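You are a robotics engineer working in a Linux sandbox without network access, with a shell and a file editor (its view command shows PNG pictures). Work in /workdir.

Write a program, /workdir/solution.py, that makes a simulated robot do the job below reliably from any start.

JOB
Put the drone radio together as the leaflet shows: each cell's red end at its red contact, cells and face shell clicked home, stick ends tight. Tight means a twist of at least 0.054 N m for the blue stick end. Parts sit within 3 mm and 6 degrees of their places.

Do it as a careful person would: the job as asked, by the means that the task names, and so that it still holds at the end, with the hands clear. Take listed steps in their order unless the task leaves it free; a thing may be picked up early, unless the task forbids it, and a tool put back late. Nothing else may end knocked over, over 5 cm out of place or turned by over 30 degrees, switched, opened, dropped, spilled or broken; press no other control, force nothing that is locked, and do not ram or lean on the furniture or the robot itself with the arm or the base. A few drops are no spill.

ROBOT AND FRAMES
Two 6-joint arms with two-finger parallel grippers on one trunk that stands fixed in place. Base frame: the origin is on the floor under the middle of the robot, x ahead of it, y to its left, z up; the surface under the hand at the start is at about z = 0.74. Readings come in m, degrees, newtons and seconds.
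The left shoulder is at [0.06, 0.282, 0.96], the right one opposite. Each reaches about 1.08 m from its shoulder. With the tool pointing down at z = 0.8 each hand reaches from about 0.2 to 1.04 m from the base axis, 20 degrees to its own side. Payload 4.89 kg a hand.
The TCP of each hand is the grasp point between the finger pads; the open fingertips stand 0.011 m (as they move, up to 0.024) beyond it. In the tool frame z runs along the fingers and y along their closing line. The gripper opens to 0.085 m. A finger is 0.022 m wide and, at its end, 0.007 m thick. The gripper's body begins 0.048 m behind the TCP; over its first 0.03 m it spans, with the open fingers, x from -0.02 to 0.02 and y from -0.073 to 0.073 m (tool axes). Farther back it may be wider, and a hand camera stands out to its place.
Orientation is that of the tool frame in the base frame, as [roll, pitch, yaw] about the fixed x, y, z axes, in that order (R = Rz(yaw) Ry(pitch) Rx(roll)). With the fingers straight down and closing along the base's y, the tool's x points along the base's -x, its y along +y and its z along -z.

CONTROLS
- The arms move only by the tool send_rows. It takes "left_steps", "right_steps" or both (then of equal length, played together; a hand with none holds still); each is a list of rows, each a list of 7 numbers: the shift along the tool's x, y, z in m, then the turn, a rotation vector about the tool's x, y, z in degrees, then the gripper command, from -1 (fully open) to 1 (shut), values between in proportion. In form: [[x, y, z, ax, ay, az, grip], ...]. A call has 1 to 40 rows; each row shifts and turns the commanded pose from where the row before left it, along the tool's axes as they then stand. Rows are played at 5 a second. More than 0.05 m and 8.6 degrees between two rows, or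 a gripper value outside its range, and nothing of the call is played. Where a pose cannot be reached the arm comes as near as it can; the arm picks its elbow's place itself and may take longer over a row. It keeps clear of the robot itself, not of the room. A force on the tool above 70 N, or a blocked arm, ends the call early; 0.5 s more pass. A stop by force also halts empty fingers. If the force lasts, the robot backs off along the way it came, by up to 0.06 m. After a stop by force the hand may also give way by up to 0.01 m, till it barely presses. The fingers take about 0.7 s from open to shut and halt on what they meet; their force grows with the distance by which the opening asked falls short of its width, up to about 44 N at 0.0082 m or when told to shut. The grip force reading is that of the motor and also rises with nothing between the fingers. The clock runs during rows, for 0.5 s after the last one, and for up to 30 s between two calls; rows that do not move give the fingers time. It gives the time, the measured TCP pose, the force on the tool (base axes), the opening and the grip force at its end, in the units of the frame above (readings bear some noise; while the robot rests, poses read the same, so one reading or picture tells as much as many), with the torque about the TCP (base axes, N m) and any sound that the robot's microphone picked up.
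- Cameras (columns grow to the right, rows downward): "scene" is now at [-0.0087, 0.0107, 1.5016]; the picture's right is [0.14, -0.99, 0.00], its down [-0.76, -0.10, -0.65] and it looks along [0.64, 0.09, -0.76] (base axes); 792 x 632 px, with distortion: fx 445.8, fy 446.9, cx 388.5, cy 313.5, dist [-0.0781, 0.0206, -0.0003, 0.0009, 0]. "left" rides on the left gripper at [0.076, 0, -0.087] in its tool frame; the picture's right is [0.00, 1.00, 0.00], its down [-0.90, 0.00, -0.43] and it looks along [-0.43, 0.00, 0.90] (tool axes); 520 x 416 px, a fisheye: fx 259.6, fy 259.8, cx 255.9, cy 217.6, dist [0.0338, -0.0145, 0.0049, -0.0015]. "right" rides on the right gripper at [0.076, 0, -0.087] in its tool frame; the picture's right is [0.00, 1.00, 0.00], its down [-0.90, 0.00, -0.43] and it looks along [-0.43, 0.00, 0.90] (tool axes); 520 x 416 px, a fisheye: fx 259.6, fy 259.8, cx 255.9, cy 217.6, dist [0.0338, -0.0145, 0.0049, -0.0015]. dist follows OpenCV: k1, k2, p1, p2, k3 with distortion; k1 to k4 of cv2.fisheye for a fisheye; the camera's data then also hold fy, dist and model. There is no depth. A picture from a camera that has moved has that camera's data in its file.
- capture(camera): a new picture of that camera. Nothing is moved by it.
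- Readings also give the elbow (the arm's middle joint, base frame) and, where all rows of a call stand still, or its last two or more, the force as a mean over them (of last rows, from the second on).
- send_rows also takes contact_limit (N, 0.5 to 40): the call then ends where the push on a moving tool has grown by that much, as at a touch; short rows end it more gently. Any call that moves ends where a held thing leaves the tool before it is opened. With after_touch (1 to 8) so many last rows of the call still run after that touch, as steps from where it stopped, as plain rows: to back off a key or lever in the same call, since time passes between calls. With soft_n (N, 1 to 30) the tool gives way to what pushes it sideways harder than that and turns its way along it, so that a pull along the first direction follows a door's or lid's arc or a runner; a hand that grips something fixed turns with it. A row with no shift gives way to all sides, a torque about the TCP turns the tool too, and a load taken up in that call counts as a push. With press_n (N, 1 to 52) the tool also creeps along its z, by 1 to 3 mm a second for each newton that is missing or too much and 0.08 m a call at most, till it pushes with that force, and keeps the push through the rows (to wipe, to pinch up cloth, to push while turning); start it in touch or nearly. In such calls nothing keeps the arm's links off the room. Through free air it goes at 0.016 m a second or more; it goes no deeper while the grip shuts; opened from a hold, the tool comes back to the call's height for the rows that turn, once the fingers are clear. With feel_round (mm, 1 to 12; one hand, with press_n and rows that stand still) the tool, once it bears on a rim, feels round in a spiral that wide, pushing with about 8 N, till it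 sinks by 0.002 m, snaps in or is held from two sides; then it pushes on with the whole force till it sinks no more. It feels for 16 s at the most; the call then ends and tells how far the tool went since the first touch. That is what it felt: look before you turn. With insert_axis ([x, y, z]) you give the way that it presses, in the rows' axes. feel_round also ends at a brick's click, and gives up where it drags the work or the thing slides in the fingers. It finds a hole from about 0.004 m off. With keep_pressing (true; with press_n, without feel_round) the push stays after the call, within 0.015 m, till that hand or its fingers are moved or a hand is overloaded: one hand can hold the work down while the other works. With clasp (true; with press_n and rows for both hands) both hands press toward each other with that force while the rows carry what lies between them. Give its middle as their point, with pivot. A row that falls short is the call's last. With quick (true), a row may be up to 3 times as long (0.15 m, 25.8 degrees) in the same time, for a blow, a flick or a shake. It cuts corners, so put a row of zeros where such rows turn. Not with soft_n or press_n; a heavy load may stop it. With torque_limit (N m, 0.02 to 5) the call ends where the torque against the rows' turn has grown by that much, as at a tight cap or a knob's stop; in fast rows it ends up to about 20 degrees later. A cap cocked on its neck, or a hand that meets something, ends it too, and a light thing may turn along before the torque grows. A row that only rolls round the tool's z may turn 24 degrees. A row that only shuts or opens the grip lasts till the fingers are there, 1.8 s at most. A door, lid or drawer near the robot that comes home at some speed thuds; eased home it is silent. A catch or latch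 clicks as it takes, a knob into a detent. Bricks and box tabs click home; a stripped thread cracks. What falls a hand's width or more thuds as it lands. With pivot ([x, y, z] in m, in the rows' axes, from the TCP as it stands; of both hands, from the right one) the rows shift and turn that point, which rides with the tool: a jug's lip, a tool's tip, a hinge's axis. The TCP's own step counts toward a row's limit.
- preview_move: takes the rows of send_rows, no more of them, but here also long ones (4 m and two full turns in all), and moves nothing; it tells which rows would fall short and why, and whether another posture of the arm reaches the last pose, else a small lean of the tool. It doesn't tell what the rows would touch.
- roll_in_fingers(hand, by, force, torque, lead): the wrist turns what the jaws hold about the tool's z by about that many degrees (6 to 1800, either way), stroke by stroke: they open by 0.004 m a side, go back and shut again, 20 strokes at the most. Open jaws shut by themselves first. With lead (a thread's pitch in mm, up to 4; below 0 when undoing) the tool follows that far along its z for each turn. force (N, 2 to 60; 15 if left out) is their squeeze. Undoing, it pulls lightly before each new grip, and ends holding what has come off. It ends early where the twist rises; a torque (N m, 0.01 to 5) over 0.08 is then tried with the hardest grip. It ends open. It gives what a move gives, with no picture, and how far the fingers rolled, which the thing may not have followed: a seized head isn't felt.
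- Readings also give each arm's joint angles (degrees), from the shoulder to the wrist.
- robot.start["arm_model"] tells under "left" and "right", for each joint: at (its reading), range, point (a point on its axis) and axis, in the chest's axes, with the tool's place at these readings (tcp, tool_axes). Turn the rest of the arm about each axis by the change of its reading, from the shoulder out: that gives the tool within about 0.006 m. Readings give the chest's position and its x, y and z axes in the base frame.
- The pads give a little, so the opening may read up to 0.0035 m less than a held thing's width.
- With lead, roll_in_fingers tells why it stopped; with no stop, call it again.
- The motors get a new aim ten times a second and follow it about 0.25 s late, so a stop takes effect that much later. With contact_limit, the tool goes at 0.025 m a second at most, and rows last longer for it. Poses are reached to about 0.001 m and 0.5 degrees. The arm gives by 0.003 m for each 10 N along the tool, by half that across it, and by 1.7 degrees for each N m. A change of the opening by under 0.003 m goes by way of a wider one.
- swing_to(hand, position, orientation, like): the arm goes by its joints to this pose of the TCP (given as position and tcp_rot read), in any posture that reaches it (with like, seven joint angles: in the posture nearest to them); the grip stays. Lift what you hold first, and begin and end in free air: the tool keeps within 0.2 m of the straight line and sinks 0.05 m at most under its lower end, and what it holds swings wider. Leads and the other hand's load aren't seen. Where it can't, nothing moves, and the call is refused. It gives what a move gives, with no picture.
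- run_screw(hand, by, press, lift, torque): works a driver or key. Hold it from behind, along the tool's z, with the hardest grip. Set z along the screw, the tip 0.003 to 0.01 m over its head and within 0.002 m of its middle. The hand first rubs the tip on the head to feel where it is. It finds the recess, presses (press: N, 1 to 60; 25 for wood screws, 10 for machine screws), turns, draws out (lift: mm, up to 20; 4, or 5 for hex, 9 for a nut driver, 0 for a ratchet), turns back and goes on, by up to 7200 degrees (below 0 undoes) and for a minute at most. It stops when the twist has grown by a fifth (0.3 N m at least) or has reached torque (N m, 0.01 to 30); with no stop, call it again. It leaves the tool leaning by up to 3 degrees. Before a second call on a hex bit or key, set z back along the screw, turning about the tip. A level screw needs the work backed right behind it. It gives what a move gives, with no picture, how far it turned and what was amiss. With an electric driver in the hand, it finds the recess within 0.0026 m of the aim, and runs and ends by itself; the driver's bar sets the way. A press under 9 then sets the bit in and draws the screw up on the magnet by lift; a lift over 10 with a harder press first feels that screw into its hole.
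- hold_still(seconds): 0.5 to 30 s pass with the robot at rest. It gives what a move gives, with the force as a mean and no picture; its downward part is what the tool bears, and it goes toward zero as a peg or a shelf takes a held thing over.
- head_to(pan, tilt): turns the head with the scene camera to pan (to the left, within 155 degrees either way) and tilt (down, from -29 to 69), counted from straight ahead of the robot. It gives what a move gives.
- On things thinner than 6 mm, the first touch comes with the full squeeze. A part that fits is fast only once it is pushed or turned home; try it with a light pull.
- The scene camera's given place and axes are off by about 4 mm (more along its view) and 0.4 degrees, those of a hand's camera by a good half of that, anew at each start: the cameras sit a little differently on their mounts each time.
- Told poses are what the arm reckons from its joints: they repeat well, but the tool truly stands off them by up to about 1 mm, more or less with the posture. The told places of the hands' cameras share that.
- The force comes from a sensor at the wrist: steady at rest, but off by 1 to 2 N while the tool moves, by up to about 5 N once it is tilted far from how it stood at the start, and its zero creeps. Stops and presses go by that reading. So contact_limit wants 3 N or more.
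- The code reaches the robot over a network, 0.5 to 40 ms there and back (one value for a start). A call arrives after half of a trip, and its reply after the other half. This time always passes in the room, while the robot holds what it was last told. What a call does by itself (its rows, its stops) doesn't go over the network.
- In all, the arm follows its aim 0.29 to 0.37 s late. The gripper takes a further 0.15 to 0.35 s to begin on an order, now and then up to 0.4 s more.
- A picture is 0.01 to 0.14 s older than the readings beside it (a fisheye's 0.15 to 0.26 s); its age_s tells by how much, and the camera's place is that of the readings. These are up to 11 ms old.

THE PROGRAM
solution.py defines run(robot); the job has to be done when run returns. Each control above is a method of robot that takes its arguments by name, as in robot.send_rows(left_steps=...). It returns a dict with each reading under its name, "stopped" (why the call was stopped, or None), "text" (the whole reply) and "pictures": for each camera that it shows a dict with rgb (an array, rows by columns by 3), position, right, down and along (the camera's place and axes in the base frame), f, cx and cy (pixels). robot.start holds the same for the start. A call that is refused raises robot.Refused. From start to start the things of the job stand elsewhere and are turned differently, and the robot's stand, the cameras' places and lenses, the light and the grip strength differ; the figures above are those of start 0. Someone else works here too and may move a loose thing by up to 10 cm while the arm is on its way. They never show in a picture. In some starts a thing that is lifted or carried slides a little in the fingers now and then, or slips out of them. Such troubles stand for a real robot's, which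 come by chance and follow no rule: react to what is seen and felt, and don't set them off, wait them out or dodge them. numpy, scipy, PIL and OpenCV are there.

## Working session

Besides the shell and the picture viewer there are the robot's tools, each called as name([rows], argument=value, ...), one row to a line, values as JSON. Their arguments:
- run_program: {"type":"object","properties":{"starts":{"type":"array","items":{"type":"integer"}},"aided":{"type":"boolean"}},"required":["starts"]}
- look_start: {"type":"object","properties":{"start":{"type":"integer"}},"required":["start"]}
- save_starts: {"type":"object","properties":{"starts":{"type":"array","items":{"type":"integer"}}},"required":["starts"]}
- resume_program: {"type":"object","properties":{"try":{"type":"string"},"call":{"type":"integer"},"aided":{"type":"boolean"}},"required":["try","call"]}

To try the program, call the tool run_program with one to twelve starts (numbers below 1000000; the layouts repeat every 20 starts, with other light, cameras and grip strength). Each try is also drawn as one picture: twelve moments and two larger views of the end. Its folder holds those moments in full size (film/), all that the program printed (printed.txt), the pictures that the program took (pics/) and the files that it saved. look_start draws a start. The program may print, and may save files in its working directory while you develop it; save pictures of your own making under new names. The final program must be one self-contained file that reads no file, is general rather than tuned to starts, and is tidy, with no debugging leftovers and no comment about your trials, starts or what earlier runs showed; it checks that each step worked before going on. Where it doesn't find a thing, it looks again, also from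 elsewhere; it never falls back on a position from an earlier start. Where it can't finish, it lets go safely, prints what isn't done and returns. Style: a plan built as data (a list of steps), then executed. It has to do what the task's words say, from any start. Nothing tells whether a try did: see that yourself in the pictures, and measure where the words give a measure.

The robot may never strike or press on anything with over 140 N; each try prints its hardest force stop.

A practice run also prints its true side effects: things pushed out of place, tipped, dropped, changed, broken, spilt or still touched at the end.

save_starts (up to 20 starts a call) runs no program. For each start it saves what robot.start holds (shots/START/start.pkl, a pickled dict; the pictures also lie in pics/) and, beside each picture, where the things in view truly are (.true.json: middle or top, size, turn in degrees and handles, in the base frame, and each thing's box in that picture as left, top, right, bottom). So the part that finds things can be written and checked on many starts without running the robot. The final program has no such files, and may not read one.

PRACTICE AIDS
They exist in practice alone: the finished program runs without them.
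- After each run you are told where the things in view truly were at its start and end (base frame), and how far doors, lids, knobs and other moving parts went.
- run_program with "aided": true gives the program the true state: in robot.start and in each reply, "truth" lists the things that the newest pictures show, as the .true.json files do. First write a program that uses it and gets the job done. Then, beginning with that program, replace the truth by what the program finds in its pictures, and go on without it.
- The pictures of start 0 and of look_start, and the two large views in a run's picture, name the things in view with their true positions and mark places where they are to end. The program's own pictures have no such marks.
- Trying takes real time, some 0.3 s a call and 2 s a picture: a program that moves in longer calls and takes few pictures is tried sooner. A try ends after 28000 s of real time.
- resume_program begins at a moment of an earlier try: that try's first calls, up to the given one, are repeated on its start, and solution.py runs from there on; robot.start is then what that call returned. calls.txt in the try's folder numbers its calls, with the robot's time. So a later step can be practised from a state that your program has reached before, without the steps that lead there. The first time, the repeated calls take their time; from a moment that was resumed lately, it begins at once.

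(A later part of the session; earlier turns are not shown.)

```bash
cd /workdir && cat src/a_geom.py src/b_models.py
```

```text
"""Puts the drone radio together: cells, gimbals, face shell and stick ends.

The parts are found by matching solid models of them to the cameras' pictures. Poses are
4 x 4 matrices in the base frame, lengths are metres and angles degrees unless noted.
"""
import functools
import itertools
from collections import namedtuple
from dataclasses import dataclass, field

import cv2
import numpy as np
from scipy.spatial.transform import Rotation

MM = 0.001
TABLE = 0.740
UP = np.array([0.0, 0.0, 1.0])


# ---------------------------------------------------------------------------------------------
# Frames
# ---------------------------------------------------------------------------------------------

def turn(axes, degrees):
    return Rotation.from_euler(axes, degrees, degrees=True).as_matrix()


def frame(origin=(0.0, 0.0, 0.0), rotation=np.eye(3)):
    pose = np.eye(4)
    pose[:3, :3], pose[:3, 3] = rotation, origin
    return pose


def inverse(pose):
    return frame(-pose[:3, :3].T @ pose[:3, 3], pose[:3, :3].T)


def apply(pose, points):
    return np.asarray(points) @ pose[:3, :3].T + pose[:3, 3]


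def shifted(pose, shift):
    return frame(pose[:3, 3] + shift, pose[:3, :3])


def at_height(pose, z):
    return shifted(pose, UP * (z - pose[2, 3]))


def nudged(pose, twist, axes=np.eye(3)):
    """The pose shifted by twist[:3] and turned about its origin by twist[3:] (radians)."""
    spin = Rotation.from_rotvec(axes @ twist[3:]).as_matrix()
    return frame(pose[:3, 3] + axes @ twist[:3], spin @ pose[:3, :3])


def unit(vectors):
    return vectors / np.maximum(np.linalg.norm(vectors, axis=-1, keepdims=True), 1e-12)


def angle_between(a, b):
    return np.degrees(np.arccos(np.clip(unit(a) @ unit(b), -1, 1)))


def bearing(vector):
    return np.degrees(np.arctan2(vector[1], vector[0]))


def wrap(degrees):
    return (degrees + 180) % 360 - 180


def apart(a, b):
    """Horizontal distance between the origins of two poses."""
    return np.linalg.norm(a[:2, 3] - b[:2, 3])


def ramp(values, zero, one):
    return np.clip((values - zero) / (one - zero), 0, 1)


# ---------------------------------------------------------------------------------------------
# Solid models
# ---------------------------------------------------------------------------------------------

# Where two finishes meet, the one listed first tells how the edge looks: its side is the higher
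# one in the given mix of red, green and blue. Polished steel mirrors its surroundings.
FINISHES = ('red', 'green', 'blue', 'ring', 'steel', 'black', 'white', 'none')
RED, GREEN, BLUE, RING, STEEL, BLACK, WHITE, NONE = range(len(FINISHES))
EDGE_MIX = np.array([[1, -1, 0], [-1, 1, 0], [-1, 0, 1], [0, 0, 1], [0, 0, 0], [-1, 0, 0],
                     [0, 0, 1], [0, 0, 0]], np.float32)
SHADES = (RED, GREEN, BLUE, BLACK, WHITE)
SHADE_OF = np.array([RED, GREEN, BLUE, WHITE, STEEL, BLACK, WHITE, NONE])

# A gimbal's polished ring shows white where it faces up.
ON_ITS_SIDE = np.array([RED, GREEN, BLUE, STEEL, RING, BLACK, WHITE, NONE])

SKIN = 0.5 * MM  # by how much the parts are bigger than they look

Solid = namedtuple('Solid', 'finish round centre half traced')


def box(finish, x, y, half_x, half_y, bottom, top, traced=True):
    """A box, in millimetres. The outline of a traced solid is used to measure poses."""
    return Solid(finish, False, np.array([x, y, (bottom + top) / 2]) * MM,
                 np.array([half_x, half_y, (top - bottom) / 2]) * MM, traced)


def rod(finish, x, y, radius, bottom, top, traced=True):
    """An upright cylinder, in millimetres."""
    return box(finish, x, y, radius, radius, bottom, top, traced)._replace(round=True)


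class Model:
    """A union of boxes and cylinders."""

    def __init__(self, solids, spacing=1.5 * MM):
        self.solids, self.spacing = solids, spacing
        self.finish = np.array([s.finish for s in solids])
        self.round = np.array([s.round for s in solids])
        self.centres = np.array([s.centre for s in solids])
        self.halves = np.array([s.half for s in solids])
        low, high = (self.centres - self.halves).min(0), (self.centres + self.halves).max(0)
        self.middle, self.half = (low + high) / 2, (high - low) / 2
        self.radius = np.linalg.norm(self.half)
        self.creases = [line for s in solids if s.traced for line in self._creases(s)]

    def _line(self, middle, direction, half):
        steps = np.linspace(-half, half, max(1, int(2 * half / self.spacing)) + 2)[1:-1]
        return middle + steps[:, None] * direction, np.tile(direction, (len(steps), 1))

    def _creases(self, solid):
        axes = np.eye(3)
        if solid.round:
            count = max(12, int(2 * np.pi * solid.half[0] / self.spacing))
            angles = np.linspace(0, 2 * np.pi, count, endpoint=False)
            out = np.column_stack([np.cos(angles), np.sin(angles), 0 * angles])
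            for side in (1, -1) if solid.half[2] > 0.3 * MM else (1,):
                yield solid.centre + solid.half * (out + side * UP), np.cross(UP, out)
            return
        for along in np.flatnonzero(solid.half > 0.9 * self.spacing):
            first, second = np.delete(axes, along, axis=0)
            for one, other in itertools.product((1, -1), (1, -1) if solid.half[2] > 0.3 * MM else (1,)):
                middle = solid.centre + solid.half * (one * first + other * second)
                yield self._line(middle, axes[along], 0.92 * solid.half[along])

    def outline(self, eye):
        """Points and tangents of all edges that may show from a point of the model's frame."""
        lines = list(self.creases)
        for solid in self.solids:
            offset = (eye - solid.centre)[:2]
            distance = np.linalg.norm(offset)
            if solid.round and solid.traced and solid.half[2] > 2 * MM and distance > solid.half[0]:
                for side in (1, -1):
                    angle = np.arctan2(offset[1], offset[0])
                    angle += side * np.arccos(solid.half[0] / distance)
                    middle = solid.centre + solid.half * [np.cos(angle), np.sin(angle), 0]
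                    lines.append(self._line(middle, UP, solid.half[2]))
        return [np.concatenate(column) for column in zip(*lines)]

    def cast(self, eye, rays):
        """Distance and finish that each unit ray from the eye meets first."""
        depth, finish = np.full(len(rays), np.inf), np.full(len(rays), NONE)
        ahead = rays @ (self.middle - eye)
        close = np.flatnonzero(np.sum((self.middle - eye) ** 2) - ahead ** 2 < self.radius ** 2)
        rays = np.where(np.abs(rays[close]) < 1e-9, 1e-9, rays[close])
        offset = eye - self.centres
        enter, leave = np.zeros((len(rays), len(offset))), np.inf
        for axis in range(3):
            middle = np.outer(1 / rays[:, axis], -offset[:, axis])
            spread = np.outer(1 / np.abs(rays[:, axis]), self.halves[:, axis])
            enter, leave = np.maximum(enter, middle - spread), np.minimum(leave, middle + spread)
        if self.round.any():
            flat = offset[self.round, :2]
            a, b = np.sum(rays[:, :2] ** 2, 1)[:, None], rays[:, :2] @ flat.T
            c = np.sum(flat ** 2, 1) - self.halves[self.round, 0] ** 2
            root = np.sqrt(np.maximum(b * b - a * c, 0))
            enter[:, self.round] = np.maximum(enter[:, self.round], (-b - root) / a)
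            leave[:, self.round] = np.minimum(leave[:, self.round], (-b + root) / a)
        enter[enter >= leave] = np.inf
        depth[close] = enter.min(1)
        finish[close] = np.where(np.isfinite(depth[close]), self.finish[enter.argmin(1)], NONE)
        return depth, finish

    def lowest(self, rotation):
        """The height of the lowest point over the origin when the model is so turned."""
        halves = np.abs(rotation[2]) * self.halves
        reach = np.where(self.round, np.hypot(halves[:, 0], halves[:, 1]) + halves[:, 2], halves.sum(1))
        return np.min(self.centres @ rotation[2] - reach) - SKIN

    def lattice(self, count=5):
        """Points that fill the bounds of the solids, so many along each edge."""
        steps = np.array(list(itertools.product(np.linspace(-1, 1, count), repeat=3)))
        return (self.centres[:, None] + self.halves[:, None] * steps).reshape(-1, 3)

    def distance(self, points):
        """Distance of each point from the model; negative inside."""
        offset = np.abs(points[:, None] - self.centres)
        excess = offset - self.halves
        radial = np.hypot(offset[..., 0], offset[..., 1]) - self.halves[:, 0]
        excess[:, self.round, 0], excess[:, self.round, 1] = radial[:, self.round], -1
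        outside = np.linalg.norm(np.maximum(excess, 0), axis=-1)
        return (outside + np.minimum(excess.max(-1), 0)).min(1)


Body = namedtuple('Body', 'model pose')


def cast(bodies, eye, rays):
    """Distance, finish and index of the body that each ray meets first."""
    depth, finish = np.full(len(rays), np.inf), np.full(len(rays), NONE)
    owner = np.full(len(rays), -1)
    for index, (model, pose) in enumerate(bodies):
        hit, hit_finish = model.cast(apply(inverse(pose), eye), rays @ pose[:3, :3])
        if model is GIMBAL and pose[2, 2] < 0.7:
            hit_finish = ON_ITS_SIDE[hit_finish]
        first = hit < depth
        depth[first], finish[first], owner[first] = hit[first], hit_finish[first], index
    return depth, finish, owner


def clearance(bodies, points):
    """Distance of each point from the nearest of the bodies."""
    gaps = [model.distance(apply(inverse(pose), points)) for model, pose in bodies]
    return np.min(gaps, axis=0) if gaps else np.full(len(points), np.inf)


def back_shell_model():
    """x runs along the shell towards the cells' red contacts, y towards the antenna."""
    solids = [box(BLACK, 0, 0, 84.6, 58.6, 0, 3.7, False), box(GREEN, 0, 21, 19.9, 28.9, 3.7, 5.4),
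              box(BLACK, 0, 65, 4, 6, 3, 11, False), box(BLACK, 0, 75.5, 20, 4.5, 2, 12, False)]
    solids += [box(BLACK, x, y, half, half, 5.4, 6.2) for x, y, half in
               ((0, 20, 6), (-10, 40, 3), (9, 39, 2.5), (-8, 2, 2), (10, 2, 2))]
    for side in (1, -1):
        bay, pocket = 40 * side, 48 * side
        solids += [box(BLACK, 83.5 * side, 0, 1.5, 58.5, 3.7, 13),
                   box(BLACK, 0, 57.5 * side, 84.5, 1.5, 3.7, 13),
                   box(RED, bay + 10, -31, 5.2, 1.7, 3.7, 3.9),
                   box(RED, bay + 10, -31, 1.7, 5.2, 3.7, 3.9),
                   box(RED, bay + 34.5, -31, 1.5, 6, 3.7, 22, False),
                   box(STEEL, bay - 34.5, -31, 1.5, 6, 3.7, 22, False)]
        for end in (1, -1):
            solids += [box(BLACK, pocket + 21.8 * end, 22, 1.5, 23.3, 3.7, 11, False),
                       box(BLACK, pocket, 22 + 21.8 * end, 23.3, 1.5, 3.7, 11, False),
                       box(BLACK, bay + 22 * end, -31, 2.5, 12, 3.7, 8, False),
                       box(BLACK, bay + 22 * end, -41.5, 2.5, 1.5, 3.7, 20, False),
                       box(BLACK, bay + 22 * end, -20.5, 2.5, 1.5, 3.7, 20, False)]
    return Model(solids, 2 * MM)


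def face_shell_model():
    """The axes are those of the back shell; the lug in the middle is its handle."""
    solids = [box(WHITE, 0, 0, 85, 59, 0.5, 20), box(STEEL, 0, 0, 6, 11, 20, 34, False),
              box(BLACK, 0, -36, 26.8, 13.8, 20, 20.1),
              box(STEEL, 0, -36, 23.5, 10.7, 20, 20.2, False)]
    for side in (1, -1):
        solids.append(rod(BLACK, 48 * side, 22, 18.3, 20, 20.05, False))
        solids += [rod(BLACK, x * side, y, 3.9, 20, 21.4) for x, y in ((42, -28), (42, -43), (58, -35))]
    return Model(solids, 2 * MM)


BACK_SHELL = back_shell_model()
FACE_SHELL = face_shell_model()
CELL = Model([rod(GREEN, 0, 0, 8.7, -32.3, 19.5), rod(RED, 0, 0, 8.7, 19.5, 32.2),
              rod(STEEL, 0, 0, 7, -32.4, -32, False), rod(STEEL, 0, 0, 3.5, 32, 33, False)])
GIMBAL = Model([box(BLACK, 0, 0, 19.9, 19.9, 0.6, 21.1), rod(STEEL, 0, 0, 18, 21.1, 29.7, False),
                rod(RING, 0, 0, 18.1, 29.7, 29.9), rod(BLACK, 0, 0, 14.35, 29.9, 30.15),
                rod(STEEL, 0, 0, 2.2, 30, 45, False)])
STICK_END = Model([rod(BLUE, 0, 0, 6.05, 0.7, 13), rod(BLUE, 0, 0, 6.4, 13, 15.6, False),
                   rod(BLUE, 0, 0, 6.85, 15.6, 17.6)], 1 * MM)


def fingertip_depth(gap):
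    """How far the fingertips stand beyond the TCP at an opening."""
    return np.interp(gap / MM, (0, 21, 32, 42, 64, 85), (24, 24.2, 23.2, 22, 17.7, 10.7)) * MM


def gripper_model(gap):
    """Fingers, their links and the palm, in the tool frame."""
    inner, tip = gap / 2 / MM, fingertip_depth(gap) / MM
    solids = [box(NONE, 0, 0, 38, 40, -110, -62, False)]
    for side in (1, -1):
        solids += [box(NONE, 0, side * (inner + 3.8), 11.3, 4, tip - 40, tip, False),
                   box(NONE, 0, side * (inner + 11), 7, 4, tip - 40, tip - 11, False),
                   box(NONE, 0, side * (inner + 11), 14, 9, tip - 60, tip - 36, False),
                   box(NONE, 0, side * (inner + 28), 14, 10, tip - 70, tip - 42, False),
                   box(NONE, 0, side * (inner / 4 + 40), 20, 24, -85, tip - 60, False)]
    return Model(solids)


@functools.lru_cache(maxsize=None)
def gripper_points(gap):
    """Points on the gripper, its camera and the wrist, in the tool frame."""
    behind = Model([box(NONE, 68, 0, 28, 22, -112, -76), box(NONE, 0, 0, 42, 42, -260, -110)])
    return np.r_[gripper_model(gap).lattice(), behind.lattice()]
```

```bash
cd /workdir && cat src/c_vision.py src/z_dev.py x_inject.py build.sh rs.sh so.sh ed.py lg.py dv.py
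```

```text
# ---------------------------------------------------------------------------------------------
# Pictures
# ---------------------------------------------------------------------------------------------

WOOD = np.array([172, 147, 115], np.float32)
WORK_AREA = ((0.30, -0.36), (0.93, 0.52))


def camera_pose(picture):
    axes = np.column_stack([picture['right'], picture['down'], picture['along']])
    return frame(picture['position'], Rotation.from_matrix(axes).as_matrix())


@dataclass
class Camera:
    """What is learnt about a camera: the table's hue in it and how it truly sits on its mount."""
    hue: np.ndarray = None
    correction: np.ndarray = field(default_factory=lambda: np.zeros(6))


class View:
    """A picture, balanced on the wood of the table. Blinds are bodies that block the sight."""

    def __init__(self, picture, camera, blinds=()):
        self.camera, self.blinds = camera, list(blinds)
        self.told = camera_pose(picture)
        self.fisheye = picture['model'] == 'fisheye'
        self.focal = np.array([picture['f'], picture['fy']])
        self.centre = np.array([picture['cx'], picture['cy']])
        self.dist = picture['dist']
        self.image = self._balanced(picture['rgb'].astype(np.float32))

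    @property
    def pose(self):
        return nudged(self.told, self.camera.correction, self.told[:3, :3])

    def _balanced(self, rgb):
        smooth = cv2.blur(rgb, (3, 3)) + 1
        if self.camera.hue is None:
            (x0, y0), (x1, y1) = WORK_AREA
            grid = np.mgrid[x0:x1:0.01, y0:y1 - 0.2:0.01, TABLE:TABLE + 1].reshape(3, -1).T
            hues = -np.diff(np.log(self.sample(smooth, self.project(grid)) + 1e-3), axis=-1)
            hues = hues[(hues[:, 1] > 0.16) & (hues[:, 0] > 0) & (hues[:, 0] < 0.32)]
            near = np.linalg.norm(hues[:, None] - hues[::10], axis=-1) < 0.04
            self.camera.hue = np.median(hues[near[:, near.sum(0).argmax()]], axis=0)
        hues = -np.diff(np.log(smooth), axis=-1)
        wood = (np.linalg.norm(hues - self.camera.hue, axis=-1) < 0.07) & (smooth[..., 1] > 50)
        level = np.median(smooth[wood, 1]) if wood.mean() > 0.02 else WOOD[1]
        tint = np.exp([self.camera.hue[0], 0, -self.camera.hue[1]])
        return (rgb * WOOD / (level * tint)).astype(np.float32)

    def project(self, points, pose=None):
        local = apply(inverse(self.pose if pose is None else pose), points)
        k = self.dist
        if self.fisheye:
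            radius = np.hypot(local[..., 0], local[..., 1]) + 1e-12
            theta = np.arctan2(radius, local[..., 2])
            scale = theta * np.polyval([k[3], k[2], k[1], k[0], 1], theta ** 2) / radius
            return local[..., :2] * scale[..., None] * self.focal + self.centre
        x, y = np.moveaxis(local[..., :2] / np.maximum(local[..., 2:], 1e-3), -1, 0)
        square = x * x + y * y
        scale = np.polyval([k[4], k[1], k[0], 1], square)
        bent = [x * scale + 2 * k[2] * x * y + k[3] * (square + 2 * x * x),
                y * scale + 2 * k[3] * x * y + k[2] * (square + 2 * y * y)]
        return np.stack(bent, -1) * self.focal + self.centre

    @staticmethod
    def sample(image, pixels):
        """The image at an array of pixel positions."""
        flat = pixels.reshape(-1, 2).astype(np.float32)
        padded = np.resize(flat, (len(flat) // 256 + 1, 256, 2))
        values = cv2.remap(image, padded, None, cv2.INTER_LINEAR).reshape(-1, 3)
        return values[:len(flat)].reshape(pixels.shape[:-1] + (3,))

    def sees(self, points):
        """Which of the points are in the picture and not behind a blind."""
        pose, pixels = self.pose, self.project(points)
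        rays = unit(points - pose[:3, 3])
        inside = np.all((pixels > 3) & (pixels < np.array(self.image.shape[1::-1]) - 4), axis=-1)
        inside &= rays @ pose[:3, 2] > np.cos(np.radians(59))
        depth = cast(self.blinds, pose[:3, 3], rays[inside])[0]
        inside[inside] = depth > np.linalg.norm(points[inside] - pose[:3, 3], axis=-1)
        return inside

    def shows_table(self, points):
        """At which points the picture has the hue of the bare table."""
        colours = self.sample(cv2.blur(self.image, (3, 3)), self.project(points)) + 1
        off_hue = np.linalg.norm(np.diff(np.log(colours / WOOD), axis=-1), axis=-1)
        return (off_hue < 0.08) & (colours[..., 1] > 60)

    def shades(self, points):
        """For each of the SHADES, how surely the picture shows it at each point."""
        red, green, blue = np.moveaxis(self.sample(self.image, self.project(points)) + 5, -1, 0)
        light = (red + green + blue) / 3
        warmth, greenness = (red - blue) / light, (green - np.maximum(red, blue)) / green
        plain = ramp(np.abs(warmth), 0.3, 0.15) * ramp(greenness, 0.2, 0.1)
        return {RED: ramp((red - np.maximum(green, blue)) / red, 0.3, 0.5) * ramp(red, 50, 80),
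                GREEN: ramp(greenness, 0.08, 0.22),
                BLUE: ramp((blue - red) / blue, 0.25, 0.5) * ramp(green / red, 0.9, 1.2),
                BLACK: ramp(light, 95, 70) * np.maximum(plain, ramp(light, 55, 40)),
                WHITE: ramp(light, 90, 125) * plain}


# ---------------------------------------------------------------------------------------------
# Finding parts
# ---------------------------------------------------------------------------------------------

def grid_about(centre, counts, step, z):
    """A level grid of points that reaches so many steps from a centre along x and along y."""
    x, y = np.meshgrid(*[c + np.arange(-n, n + 1) * step for c, n in zip(centre, counts)],
                       indexing='ij')
    return np.stack([x, y, np.full_like(x, z)], -1)


def resting(model, rotation, xy, floor=TABLE):
    """The pose of a model whose middle is over xy and whose lowest point is on the floor."""
    middle = rotation @ model.middle
    return frame([xy[0] - middle[0], xy[1] - middle[1], floor - model.lowest(rotation)], rotation)


def shades_of(bodies, eye, grid):
    """The shades in which the bodies cover a grid of points, seen from the eye."""
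    return SHADE_OF[cast(bodies, eye, unit(grid.reshape(-1, 3) - eye))[1]].reshape(grid.shape[:2])


def likeness(kind, pose, eye, grid, maps):
    """For each shift of a pose, how much more of each shade is where it belongs than elsewhere."""
    shade = shades_of([Body(kind.model, pose)], eye, grid)
    region = cv2.dilate((shade != NONE).astype(np.uint8), np.ones((7, 7), np.uint8)) > 0
    scores = []
    for wanted, seen in maps.items():
        inside, outside = shade == wanted, region & (shade != wanted) & (shade != STEEL)
        weight = inside / max(inside.sum(), 4) - outside / outside.sum()
        scores.append(cv2.matchTemplate(seen, weight.astype(np.float32), cv2.TM_CCORR))
    return np.mean(scores, axis=0)


def spot(kind, view, area, attitudes, known=(), floor=TABLE):
    """Rough poses, as (score, pose), at which a picture shows a kind of part within an area.

    The area is searched tile by tile, since a part looks different from each direction.
    """
    eye, step, z = view.pose[:3, 3], kind.grain, floor + kind.level
    low, size = np.array(area[0]), np.subtract(area[1], area[0])
    tiles = np.ceil(size / (kind.tile * (eye[2] - z))).astype(int)
    search = np.ceil(size / tiles / 2 / step).astype(int)
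    margin = np.full(2, int((kind.model.radius + 8 * MM) / step))
    spots = []
    for tile in np.ndindex(*tiles):
        centre = low + (np.array(tile) + 0.5) * size / tiles
        grid = grid_about(centre, margin + search, step, z)
        maps = view.shades(grid)
        if min(maps[shade].sum() for shade in kind.shades) < 4:
            continue
        seen = view.sees(grid.reshape(-1, 3)).reshape(grid.shape[:2])
        explained = shades_of(known, eye, grid)
        maps = {s: (maps[s] * (seen & (explained != s))).astype(np.float32) for s in kind.shades}
        if min(shade_map.sum() for shade_map in maps.values()) < 4:
            continue
        grid = grid_about(centre, margin, step, z)
        poses = [resting(kind.model, attitude, centre, floor) for attitude in attitudes]
        scores = np.array([likeness(kind, pose, eye, grid, maps) for pose in poses])
        best = scores.max(0)
        peaks = (best >= cv2.dilate(best, np.ones((7, 7), np.uint8))) & (best > 0.2)
        for i, j in np.argwhere(peaks):
            shift = np.array([i - search[0], j - search[1], 0]) * step
            spots.append((best[i, j], shifted(poses[scores[:, i, j].argmax()], shift)))
    return distinct(kind, spots)


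def middle_of(kind, pose):
    return apply(pose, kind.model.middle)


def distinct(kind, rated):
    """The best of each cluster of (score, pose) pairs, best first."""
    kept = []
    for score, pose in sorted(rated, key=lambda pair: -pair[0]):
        gaps = [np.linalg.norm(middle_of(kind, pose) - middle_of(kind, p)) for _, p in kept]
        if min(gaps, default=1) > 1.6 * kind.model.half.min():
            kept.append((score, pose))
    return kept


# ---------------------------------------------------------------------------------------------
# Measuring poses
# ---------------------------------------------------------------------------------------------

Edges = namedtuple('Edges', 'points normals found weights finishes')
Fit = namedtuple('Fit', 'pose quality')
BLUR_DOUBT = 0.4  # pixels by which blur may swell or shrink all patches of one finish


def trace(view, bodies, others, reach):
    """Finds the bodies' visible edges in a picture, up to reach pixels from where they belong."""
    eye = view.pose[:3, 3]
    points, tangents = [], []
    for model, pose in bodies:
        local_points, local_tangents = model.outline(apply(inverse(pose), eye))
        points.append(apply(pose, local_points))
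        tangents.append(local_tangents @ pose[:3, :3].T)
    points, tangents = np.concatenate(points), np.concatenate(tangents)
    sight = points - eye
    distance = np.linalg.norm(sight, axis=1)
    across = unit(np.cross(sight, tangents)) * (distance / view.focal[0])[:, None]
    offsets = np.array([-1.8, -0.3, 0.3, 1.8])
    probes = points + offsets[:, None, None] * across
    depth, finish, owner = (values.reshape(4, -1) for values in cast(
        list(bodies) + list(others), eye, unit(probes.reshape(-1, 3) - eye)))
    lead, second = np.minimum(finish[1], finish[2]), np.maximum(finish[1], finish[2])
    usable = (SHADE_OF[lead] != SHADE_OF[second]) & EDGE_MIX[lead].any(axis=1)
    usable &= (finish[0] == finish[1]) & (finish[2] == finish[3])
    usable &= np.minimum(depth[1], depth[2]) > distance - 5 * MM
    usable &= np.any((owner[1:3] >= 0) & (owner[1:3] < len(bodies)), axis=0)
    usable &= np.abs(np.sum(unit(sight) * tangents, axis=1)) < 0.95
    for side in (-3, 3):
        usable[usable] = view.sees((points + side * across)[usable])
    if not usable.any():
        return Edges(np.zeros((0, 3)), np.zeros((0, 2)), np.zeros((0, 2)), np.zeros(0), lead[:0])
    across *= np.where(finish[2] == lead, 1, -1)[:, None]
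    points, tangents, across, lead = points[usable], tangents[usable], across[usable], lead[usable]

    pixels = view.project(points)
    along = unit(view.project(points + 0.2 * MM * tangents) - pixels)
    normals = along[:, ::-1] * [1, -1]
    normals *= np.sign(np.sum((view.project(points + across) - pixels) * normals, 1))[:, None]
    steps = np.arange(-reach - 1.5, reach + 1.6, 0.5)
    spots = (pixels[:, None, None] + steps[:, None, None] * normals[:, None, None]
             + np.array([-1, 0, 1])[:, None] * along[:, None, None])
    profile = np.einsum('nsc,nc->ns', view.sample(view.image, spots).mean(2), EDGE_MIX[lead])
    slope = (profile[:, 4:] + profile[:, 3:-1] - profile[:, 1:-3] - profile[:, :-4]) / 3
    steps = steps[2:-2]
    before, here, after = slope[:, :-2], slope[:, 1:-1], slope[:, 2:]
    merit = here * ((here >= before) & (here > after)) * np.exp(-0.5 * (steps[1:-1] / reach) ** 2)
    pick = np.arange(len(merit)), merit.argmax(1)
    bend = np.maximum(2 * here[pick] - before[pick] - after[pick], 1e-6)
    offset = steps[1:-1][pick[1]] + np.clip(0.25 * (after[pick] - before[pick]) / bend, -0.5, 0.5)
    return Edges(points, normals, pixels + offset[:, None] * normals, ramp(merit[pick], 3, 12), lead)


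def misses(view, edges, motion=np.eye(4), camera=None):
    """Pixels by which the model's edges, moved by a motion, miss those that were found."""
    return np.sum((view.project(apply(motion, edges.points), camera) - edges.found) * edges.normals, 1)


def fit(parts, pose, views, freedom, others=(), axes=np.eye(3), calibrate=None,
        reaches=(7, 7, 5, 4, 3, 2, 2, 2)):
    """Refines the pose of rigidly joined parts until their edges lie on those in the views.

    freedom gives the doubt in the first guess: three shifts (mm) and three turns (degrees) in
    the given axes. With calibrate, the mount of that camera is refined along with the pose.
    """
    doubt = np.r_[np.array(freedom[:3]) * MM, np.radians(freedom[3:])]
    state = np.zeros(6)
    if calibrate:
        doubt = np.r_[doubt, [3 * MM, 3 * MM, 6 * MM], [np.radians(0.4)] * 3]
        state = np.r_[state, calibrate.correction]
    guess = pose
    for reach in reaches:
        bodies = [Body(model, pose @ place) for model, place in parts]
        traced = [(view, trace(view, bodies, others, reach)) for view in views]

        def errors(trial):
            motion = nudged(guess, trial[:6], axes) @ inverse(pose)
            return np.concatenate([
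                misses(view, edges, motion,
                       nudged(view.told, trial[6:], view.told[:3, :3]) if calibrate else None)
                for view, edges in traced])

        strength = np.concatenate([edges.weights for _, edges in traced])
        if len(strength) < 8:
            return Fit(guess, 0.0)
        error = errors(state)
        jacobian = np.column_stack([(errors(state + 1e-5 * e) - error) / 1e-5
                                    for e in np.eye(len(state))])
        blur = np.eye(len(FINISHES))[np.concatenate([edges.finishes for _, edges in traced])]
        jacobian = np.column_stack([jacobian, blur])
        prior = np.r_[doubt, np.full(len(FINISHES), BLUR_DOUBT)] ** -2
        change = np.zeros(len(prior))
        for _ in range(5):
            weight = strength / (1 + ((error + jacobian @ change) / (0.25 * reach)) ** 2)
            normal = jacobian.T @ (weight[:, None] * jacobian) + np.diag(prior)
            pull = prior * np.r_[state, np.zeros(len(FINISHES))]
            change = -np.linalg.solve(normal, jacobian.T @ (weight * error) + pull)
        state = state + change[:len(state)]
        pose = nudged(guess, state[:6], axes)
        if calibrate:
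            calibrate.correction = state[6:]
    return Fit(pose, np.mean(strength * (np.abs(error + jacobian @ change) < 1)))


def resemblance(kind, pose, view, others):
    """The overlap, from 0 to 1, of a part's shades in a picture with where a pose puts them."""
    eye, middle, step = view.pose[:3, 3], middle_of(kind, pose), kind.grain / 2
    grid = grid_about(middle[:2], [int((kind.model.radius + 12 * MM) / step)] * 2, step, middle[2])
    points = grid.reshape(-1, 3)
    _, finish, owner = cast([Body(kind.model, pose), *others], eye, unit(points - eye))
    own = (owner == 0).reshape(grid.shape[:2]).astype(np.uint8)
    near = cv2.distanceTransform(1 - own, cv2.DIST_L2, 3).ravel() * step < 10 * MM
    usable = near & view.sees(points) & (finish != STEEL)
    if np.sum(usable & (owner == 0)) < 0.3 * max(1, np.sum((owner == 0) & (finish != STEEL))):
        return np.nan
    maps, scores = view.shades(points), []
    for shade in kind.shades:
        due = SHADE_OF[finish] == shade
        inside, outside = usable & due & (owner == 0), usable & ~due & (owner <= 0)
        if inside.sum() > 8:
            scores.append(maps[shade][inside].sum() / (inside.sum() + maps[shade][outside].sum()))
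    return np.mean(scores) if scores else np.nan




# ---- development wrapper (not part of the final program) ----
import pickle as _pk, time as _tm, traceback as _tb, sys as _sys, builtins as _bi
def _ps(T):
    return f"{np.round(T[:3,3]*1000,1).tolist()} {np.round(Rotation.from_matrix(T[:3,:3]).as_euler('zyx',degrees=True),1).tolist() if abs(T[2,2])>0.9 else np.round(T[:3,2],3).tolist()}"
class _Rec:
    def __init__(s,robot,out):
        s.r=robot; s.start=robot.start; s.Refused=robot.Refused; s.log=[]; s.out=out
    def __getattr__(s,name):
        def f(**k):
            if _tm.time()-_T0>2700: raise RuntimeError('dev time limit')
            r=getattr(s.r,name)(**k)
            q={a:b for a,b in r.items()}
            if 'pictures' in q: q['pictures']={c:{**p,'rgb':cv2.imencode('.png',p['rgb'])[1].tobytes()} for c,p in q['pictures'].items()}
            s.log.append((name,k,q)); n=len(s.log)
            fr=_sys._getframe(1); st=[]
            while fr is not None and len(st)<4:
                if fr.f_code.co_name not in('call','send','wrapped','<listcomp>'): st.append(fr.f_code.co_name)
                fr=fr.f_back
            who='<'.join(st[:3])
            if name=='capture':
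                tr=[f"{t['name'][-6:]}{np.round(np.array(t['centre'])*1000).astype(int).tolist()}y{t['yaw']:.0f}t{t['tilt']}" for t in r.get('truth') or [] if any(w in t['name'] for w in('shell','lithium','gimbal','stick end'))]
                _bi.print(f"#{n} capture {k['camera']} {who}",file=s.out,flush=True)
                if tr: _bi.print('   T',' '.join(tr).replace(', ',','),file=s.out,flush=True)
            else:
                h=k.get('hand') or ('left' if 'left_steps' in k else 'right' if 'right_steps' in k else getattr(_sys._getframe(1).f_locals.get('self'),'side','left'))
                known=('time','left_','right_','chest','head pan','left joints allow','right joints allow')
                ex=' | '.join(l for l in r['text'].split('\n') if not l.startswith(known)).replace("the force on the tool changed by as much as was asked; the commanded pose now lies on the row's line, as far along as the tool got",'TOUCH')
                op={a:(len(b) if a.endswith('steps') else b) for a,b in k.items()}
                if h+'_position' in r:
                    _bi.print(f"#{n} t{r['time']:.0f} {who} {name if name!='send_rows' else ''}{list(op.values())} {h[0]} p{np.round(np.array(r[h+'_position'])*1000,1).tolist()} r{r[h+'_tcp_rot']} F{r.get(h+'_mean force') or r[h+'_contact_force']} Tz{r[h+'_ft_torque'][2]} g{r[h+'_finger_gap']*1000:.1f}/{r[h+'_grasp_force']:.0f} {ex}".replace(', ',','),file=s.out,flush=True)
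                else: _bi.print(f"#{n} {name} {ex}",file=s.out,flush=True)
            return r
        return f
_run=run
_T0=_tm.time()
_out=None
def dbg(*a): _bi.print('  ',*a,file=_out,flush=True)
def print(*a,**k):
    dbg('!!!',*a)
_fit=fit
def fit(parts,pose,views,*a,**k):
    f=_fit(parts,pose,views,*a,**k); fr=_sys._getframe(1)
    names=[]
    while fr is not None: names.append(fr.f_code.co_name); fr=fr.f_back
    if 'sightings' not in names and 'spot_radio' not in names and 'weigh_up' not in names:
        nm={id(BACK_SHELL):'back',id(FACE_SHELL):'face',id(CELL):'cell',id(GIMBAL):'gimbal',id(STICK_END):'end'}.get(id(list(parts)[0][0]),'?')
        dbg('fit',names[0],nm,len(views),_ps(f.pose),'d',np.round((f.pose[:3,3]-pose[:3,3])*1000,1).tolist(),'%.1fdeg'%np.degrees(Rotation.from_matrix(pose[:3,:3].T@f.pose[:3,:3]).magnitude()),'q%.2f'%f[1])
    return f
_sightings=sightings
def sightings(kind,views,area,known,fallen=False,most=6):
    r=_sightings(kind,views,area,known,fallen,most)
    dbg('sight',kind.name,len(views),'fallen' if fallen else '',' ; '.join(f"{a:.2f} {np.round(middle_of(kind,p)*1000).astype(int).tolist()} {np.round(p[:3,2],2).tolist() if p[2,2]<0.995 else ''}" for a,p in r[:3]))
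    return r
def run(robot):
    global _out
    _out=open('out.txt','w'); rec=_Rec(robot,_out); t=_tm.time()
    try: (globals().get('experiment') or _run)(rec)
    except Exception:
        _tb.print_exc(file=_out); _bi.print('CRASH',_tb.format_exc()[-300:])
    finally:
        dbg('real time',round(_tm.time()-t),'cpu',round(_tm.process_time()))
        st=dict(robot.start); st.pop('pictures',None)
        _pk.dump((st,rec.log),open('log.pkl','wb'))
_bring=Job.bring; _dropped={}; _rng=None
DROP_KINDS=('cell','gimbal','face shell','stick end')
def _bring2(self,hand,step):
    global _rng
    if _rng is None: _rng=np.random.default_rng(int(self.radio[0,3]*1e7))
    if step.name not in _dropped and step.kind.name in DROP_KINDS:
        tool=self.setting_for(hand,step); _dropped[step.name]=1
        h=CARRY_HEIGHT+hand.overhang(); hand.move(at_height(hand.aim,h))
        f=_rng.uniform(0.05,1.0); a=hand.aim
        w0,w1=hand.winding(a),hand.winding(tool)
        hand.move(tool_at(a[:3,3]+f*(tool-a)[:3,3],h,w0+f*(w1-w0)))
        dbg('!!! DROP',step.name,round(f,2),_ps(hand.pose@hand.held.pose))
        g=float(1-2*(hand.gap+0.01)/OPEN)
        hand.robot.send_rows(**{hand.side+'_steps':[[0,0,0,0,0,0,g]]*3})
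        hand.send([STILL]*5)
    _bring(self,hand,step)
Job.bring=_bring2
#!/bin/bash
cd /workdir; cat src/[a-y]_*.py > lib.py
[ "$1" = dev ] && cat lib.py src/z_dev.py $2 > solution.py
[ "$1" = final ] && cp lib.py solution.py
exit 0
#!/bin/bash
# rs.sh RUN : short story of each start
for d in /workdir/runs/$1*; do echo "== $(basename $d)"; grep '!!!\|real time\|Error' $d/out.txt | sed 's/   !!! //; s/mount the //; s/tighten the/T/; s/ out of the fingers//; s/\] \[.*/]/; s/, /,/g' | cut -c1-${2:-75} | uniq -c | sed 's/^ *1 //; s/^ *//' | tr '\n' '|'; echo; done
#!/bin/bash
# so.sh RUN [awk start pattern] [lines]
f=$(ls -d /workdir/runs/$1* | tail -1)/out.txt
grep -v '^   T' $f | grep -v 'capture\|move<travel<go\|move<park' | awk -v p="${2:-.}" '$0~p{f=1} f' | head -${3:-60} | sed 's/<perform//; s/, /,/g' | cut -c1-${4:-200}
def sub(f,a,b,n=1):
    f='/workdir/src/'+[x for x in __import__('os').listdir('/workdir/src') if x.startswith(f)][0]
    s=open(f).read(); assert s.count(a)>=1,(f,a); assert n==0 or s.count(a)==n,(f,a,s.count(a)); open(f,'w').write(s.replace(a,b))
def between(f,a,b,new):
    f='/workdir/src/'+[x for x in __import__('os').listdir('/workdir/src') if x.startswith(f)][0]
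    s=open(f).read(); i=s.index(a); j=s.index(b,i+1) if b else len(s); open(f,'w').write(s[:i]+new+s[j:])
from dv import *
import glob
def loadrun(n):
    d=glob.glob(f'/workdir/runs/{n}*')[-1]
    st,L=pickle.load(open(d+'/log.pkl','rb')); gap={'left':0.085,'right':0.085}; P={}
    for i,(name,k,r) in enumerate(L,1):
        for h in gap: gap[h]=r.get(h+'_finger_gap',gap[h])
        if name=='capture':
            p=dict(r['pictures'][k['camera']]); p['rgb']=cv2.imdecode(np.frombuffer(p['rgb'],np.uint8),1); P[i]=(p,gap.get(k['camera']),k['camera'],r.get('truth'))
    return L,P
def vw(e,cam):
    p,gap,side=e[:3]; v=View(p,cam,[Body(gripper_model(gap),camera_pose(p)@inverse(CAMERA_MOUNT))]); v.tool=camera_pose(p)@inverse(CAMERA_MOUNT); return v
def sheet(ims,name,cols=2):
    from PIL import Image
    h=max(i.shape[0] for i in ims); w=max(i.shape[1] for i in ims); rows=-(-len(ims)//cols); S=np.zeros((rows*h,cols*w,3),np.uint8)
    for k,i in enumerate(ims): S[k//cols*h:k//cols*h+i.shape[0],k%cols*w:k%cols*w+i.shape[1]]=i
    Image.fromarray(S).save('/workdir/v/'+name+'.png')
I=np.eye(4)
def prep(n,guess,first=8):
    L,P=loadrun(n); ids=sorted(P); cam=Camera(); V={i:vw(P[i],cam) for i in ids if P[i][2]=='left'}
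    R=frame((guess[0],guess[1],TABLE),turn('z',guess[2])); C=[V[i] for i in ids[first:first+4]]
    f=fit([(BACK_SHELL,I)],R,C,ON_TABLE,calibrate=cam,reaches=(9,9,7,5,4,3,2,2,2))
    return L,P,V,cam,f.pose
from lib import *
import pickle
from vz import show,gam
np.set_printoptions(precision=2,suppress=True,linewidth=200)
NOM=frame((0.0756,0,-0.0872),Rotation.from_matrix(np.column_stack([[0,1,0],[-0.9028,0,-0.430],[-0.430,0,0.9028]])).as_matrix())
def mkview(l,cam):
    p=l['pic']; bl=[]
    if l['cam']!='scene':
        bl=[Body(gripper_model(l['state'][l['cam']+'_finger_gap']),camera_pose(p)@inverse(NOM))]
    return View(p,cam,bl)
def draw(view,bodies,others=(),k=4,half=None,reach=2,g=0.7):
    e=trace(view,bodies,others,reach); uv=view.project(e.points)
    c=np.round(view.project(apply(bodies[0].pose,bodies[0].model.middle))).astype(int)
    h=half or int(np.abs(uv-c).max()+6)
    im=np.clip(view.image,0,255).astype(np.uint8); im=cv2.copyMakeBorder(im,h,h,h,h,0)[c[1]:c[1]+2*h,c[0]:c[0]+2*h]
    im=gam(cv2.resize(im,None,fx=k,fy=k,interpolation=cv2.INTER_CUBIC),g)
    m=misses(view,e)
    for p,w,d in zip(uv,e.weights,m):
        q=np.round((p-c+h+0.5)*k-0.5).astype(int); cv2.circle(im,tuple(map(int,q)),1,(255,255,0) if w>0.5 and abs(d)<0.5 else (255,0,255) if w>0.5 else (0,255,255),-1)
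    return im
def ps(T):
    return f"{np.round(T[:3,3]*1000,2)} {np.round(Rotation.from_matrix(T[:3,:3]).as_euler('xyz',degrees=True),2)}"
```

```bash
cd /workdir && ./rs.sh 024 90; ls runs | tail -8
```

```text
== 024_start130
first cell: the fingers met something|first cell: the cell has to be taken afresh|first cell: the cell slipped|DROP first cell 0.09 [451.5,-6.0,814.9]|first cell: the cell slipped|second cell: the cell is not where it was|second cell: no loose cell is in sight|2 second cell: the cell is not where it was|2 second cell: no loose cell is in sight|2 second cell: the cell is not where it was|DROP second cell 0.52 [626.4,69.2,814.7]|second cell: the cell slipped|second cell: the cell is not where it was|2 second cell: no loose cell is in sight|second cell: the radio has been moved|second cell: the cell is not where it was|Not done: second cell,mount the first gimbal,mount the second gimbal,mount the face shell,|real time 1400 cpu 639|
== 024_start133
DROP first cell 0.79 [611.3,121.7,814.7]|first cell: the cell slipped|first cell: the cell has to be taken afresh|DROP second cell 0.76 [595.8,253.0,814.3]|second cell: the cell slipped|DROP first gimbal 0.34 [675.5,62.0,805.0]|first gimbal: the gimbal slipped|DROP second gimbal 0.59 [605.0,128.0,805.5]|second gimbal: the gimbal slipped|second gimbal: the gimbal is not where it was|second gimbal: the gimbal has to be taken afresh|DROP face shell 0.96 [658.0,186.1,805.9]|face shell: the face shell slipped|DROP first stick end 0.1 [770.3,41.1,805.9]|first stick end: the stick end slipped|DROP second stick end 0.4 [643.2,17.1,804.7]|second stick end: the stick end slipped|The radio is together.|real time 1230 cpu 322|
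== 024_start134
DROP first cell 0.76 [529.6,140.8,814.9]|first cell: the cell slipped|13 first cell: the fingers missed the cell|Not done: first cell,mount the second cell,mount the first gimbal,mount the second gimbal,|real time 393 cpu 65|
== 024_start135
DROP first cell 1.0 [532.2,13.4,814.7]|first cell: the cell slipped|DROP second cell 0.07 [425.8,109.4,815.0]|second cell: the cell slipped|second cell: the cell is not where it was|2 second cell: the radio has been moved|second cell: the fingers missed the cell|second cell: the cell is not where it was|3 second cell: the radio has been moved|second cell: the cell slipped|4 second cell: the radio has been moved|Not done: second cell,mount the first gimbal,mount the second gimbal,mount the face shell,|real time 923 cpu 208|
== 024_start145
DROP first cell 0.68 [535.4,6.5,814.1]|first cell: the cell slipped|DROP second cell 0.63 [535.2,165.3,814.8]|second cell: the cell slipped|DROP first gimbal 0.72 [634.8,-43.7,805.9]|first gimbal: the gimbal slipped|first gimbal: the gimbal has to be taken afresh|6 first gimbal: the gimbal has been moved|first gimbal: the gimbal has to be taken afresh|DROP second gimbal 0.42 [533.7,219.8,805.2]|second gimbal: the gimbal slipped|DROP face shell 0.86 [609.9,101.7,804.4]|face shell: the face shell slipped|DROP first stick end 0.14 [665.1,-106.1,804.9]|first stick end: the stick end slipped|DROP second stick end 0.36 [612.7,-69.0,804.9]|second stick end: the stick end slipped|The radio is together.|real time 1221 cpu 305|
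== 024_start147
DROP first cell 0.81 [512.6,120.1,814.9]|first cell: the cell slipped|2 first cell: the fingers met something|first cell: the cell has to be taken afresh|DROP second cell 0.33 [565.6,-42.5,814.0]|second cell: the cell slipped|DROP first gimbal 0.72 [546.5,85.9,805.7]|first gimbal: the gimbal slipped|DROP second gimbal 0.14 [445.9,-104.7,804.6]|second gimbal: the gimbal slipped|DROP face shell 0.41 [588.4,319.9,805.5]|face shell: the face shell slipped|first stick end: the stick end has to be taken afresh|13 first stick end: the fingers met something|Not done: first stick end,T first stick end,mount the second stick end,tighten the second |real time 870 cpu 164|
023_start129
023_start131
024_start130
024_start133
024_start134
024_start135
024_start145
024_start147
```

```bash
cd /workdir && ./so.sh 024_start134 DROP 32 230; grep '   T' runs/024_start134/out.txt | tail -1; ls runs/024_start134
```

```text
   !!! DROP first cell 0.76 [529.6,140.8,814.9] [-0.449,-0.894,0.003]
#38 t101 _bring2<mount<carry_out [3] l p[530.0,141.7,832.2] r[-179.8,-0.2,-116.6] F[-0.47,1.11,0.16] Tz-0.01 g27.2/0 
#39 t103 _bring2<mount<carry_out [5] l p[530.0,141.7,832.2] r[-179.8,-0.2,-116.6] F[-0.4,1.08,0.22] Tz-0.01 g0.0/22 
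   !!! mount the first cell: the cell slipped out of the fingers
#40 t105 open<let_go<free_hands [1] l p[530.0,141.7,832.2] r[-179.8,-0.2,-116.6] F[-0.33,1.05,0.15] Tz-0.01 g8.1/0 
#41 t106 move<let_go<free_hands [5] l p[530.1,141.8,862.5] r[-179.8,-0.2,-116.6] F[-0.41,0.77,0.37] Tz-0.02 g8.1/0 
#42 t108 open<let_go<free_hands [1] l p[530.1,141.8,862.5] r[-179.8,-0.2,-116.6] F[-0.28,0.84,0.01] Tz-0.01 g85.2/0 
   fit measure_radio back 2 [579.8,148.2,740.0] [-89.6,-0.0,0.0] d [0.4,-0.2,0.0] 0.2deg q0.66
   fit rate cell 2 [551.3,105.0,756.2] [-0.034,-0.998,-0.047] d [2.2,-3.0,-0.8] 3.6deg q0.14
   >>> first cell 0.02 [ 3.   2.2 -0.8] 3.6
   sight cell 2  0.86 [452,221,751] [-0.98,-0.15,0.13] ; 0.18 [402,214,755] [0.98,0.14,-0.1] ; 0.09 [427,244,747] [0.02,-0.99,0.1]
   sight cell 2  0.84 [452,220,752] [-0.98,-0.14,0.14] ; 0.11 [404,212,752] [0.99,0.17,0.0] ; 0.09 [436,192,748] [-0.29,0.94,0.18]
   grasp 2.0 [455.1,220.4,768.5] [171.7,-7.9,178.9] h8 [18. 32.  4.]
   fit rate cell 1 [452.2,220.7,751.5] [-0.98,-0.144,0.138] d [-0.5,0.6,-0.0] 0.1deg q1.00
#57 t130 open<pick<mount [1] l p[463.7,221.9,833.0] r[179.8,-7.8,-172.0] F[-0.23,0.27,0.65] Tz0.0 g32.4/0 
#58 t131 move<pick<mount [5] l p[461.4,221.7,818.1] r[180.0,-8.3,-171.5] F[-0.65,0.65,1.14] Tz0.01 g32.4/0 
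#59 t135 feel<pick<mount [13,4] l p[454.9,220.9,768.5] r[180.0,-8.3,-171.5] F[-0.71,0.19,0.82] Tz0.0 g32.4/0 
#60 t140 open<shut<pick [1] l p[454.9,220.8,769.5] r[179.8,-8.3,-171.7] F[0.21,0.5,3.12] Tz-0.08 g23.7/29 
   !!! mount the first cell: the fingers missed the cell
#61 t142 open<let_go<free_hands [1] l p[455.0,220.8,768.6] r[-179.8,-8.1,-171.7] F[-0.24,0.4,1.57] Tz0.01 g31.2/0 
#62 t144 move<let_go<free_hands [7] l p[458.8,221.1,845.1] r[-179.8,-8.1,-171.7] F[-1.01,0.11,0.5] Tz-0.01 g31.2/0 
#63 t145 open<let_go<free_hands [1] l p[458.8,221.1,845.1] r[-179.8,-8.1,-171.7] F[-0.49,0.21,0.29] Tz-0.01 g85.2/0 
   fit measure_radio back 2 [580.1,148.1,740.0] [-89.7,-0.0,0.0] d [0.2,-0.1,0.0] 0.0deg q0.66
   fit rate cell 2 [550.6,105.3,757.0] [-0.024,-0.999,-0.029] d [1.3,-2.6,-0.0] 2.4deg q0.13
   >>> first cell 0.03 [ 2.6  1.3 -0. ] 2.4
   sight cell 2  0.88 [452,218,753] [-0.98,-0.14,0.14] ; 0.11 [404,208,753] [0.97,0.22,0.07] ; 0.00 [428,238,744] [0.01,-0.94,0.33]
   grasp 2.0 [454.7,218.1,769.9] [171.7,-8.1,178.8] h8 [18. 32.  4.]
   fit rate cell 1 [452.0,217.8,752.9] [-0.979,-0.147,0.142] d [-0.3,0.0,-0.0] 0.4deg q0.92
#74 t160 open<pick<mount [1] l p[464.9,219.3,834.5] r[-180.0,-8.3,-172.1] F[-0.43,0.33,1.02] Tz0.01 g31.6/0 
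#75 t162 move<pick<mount [5] l p[461.6,218.7,818.8] r[-180.0,-8.2,-170.9] F[-0.46,0.39,0.91] Tz0.01 g31.6/0 
#76 t165 feel<pick<mount [12,4] l p[455.5,217.4,769.6] r[-180.0,-8.2,-171.0] F[-0.39,0.27,0.87] Tz0.01 g31.6/0 
#77 t171 open<shut<pick [1] l p[455.6,217.5,769.9] r[179.8,-8.2,-171.0] F[0.38,0.63,2.15] Tz-0.04 g23.1/29 
   T  shell[590,148,751]y-90t0 gimbal[433,18,762]y-57t0 gimbal[474,359,762]y-109t0 m cell[456,184,753]y-168t57 m cell[367,102,749]y77t0  shell[597,356,757]y-96t0 ck end[462,-54,749]y-144t0 ck end[658,-14,749]y164t0
calls.txt
film
film.png
log.pkl
out.txt
pics
printed.txt
solution.py
```

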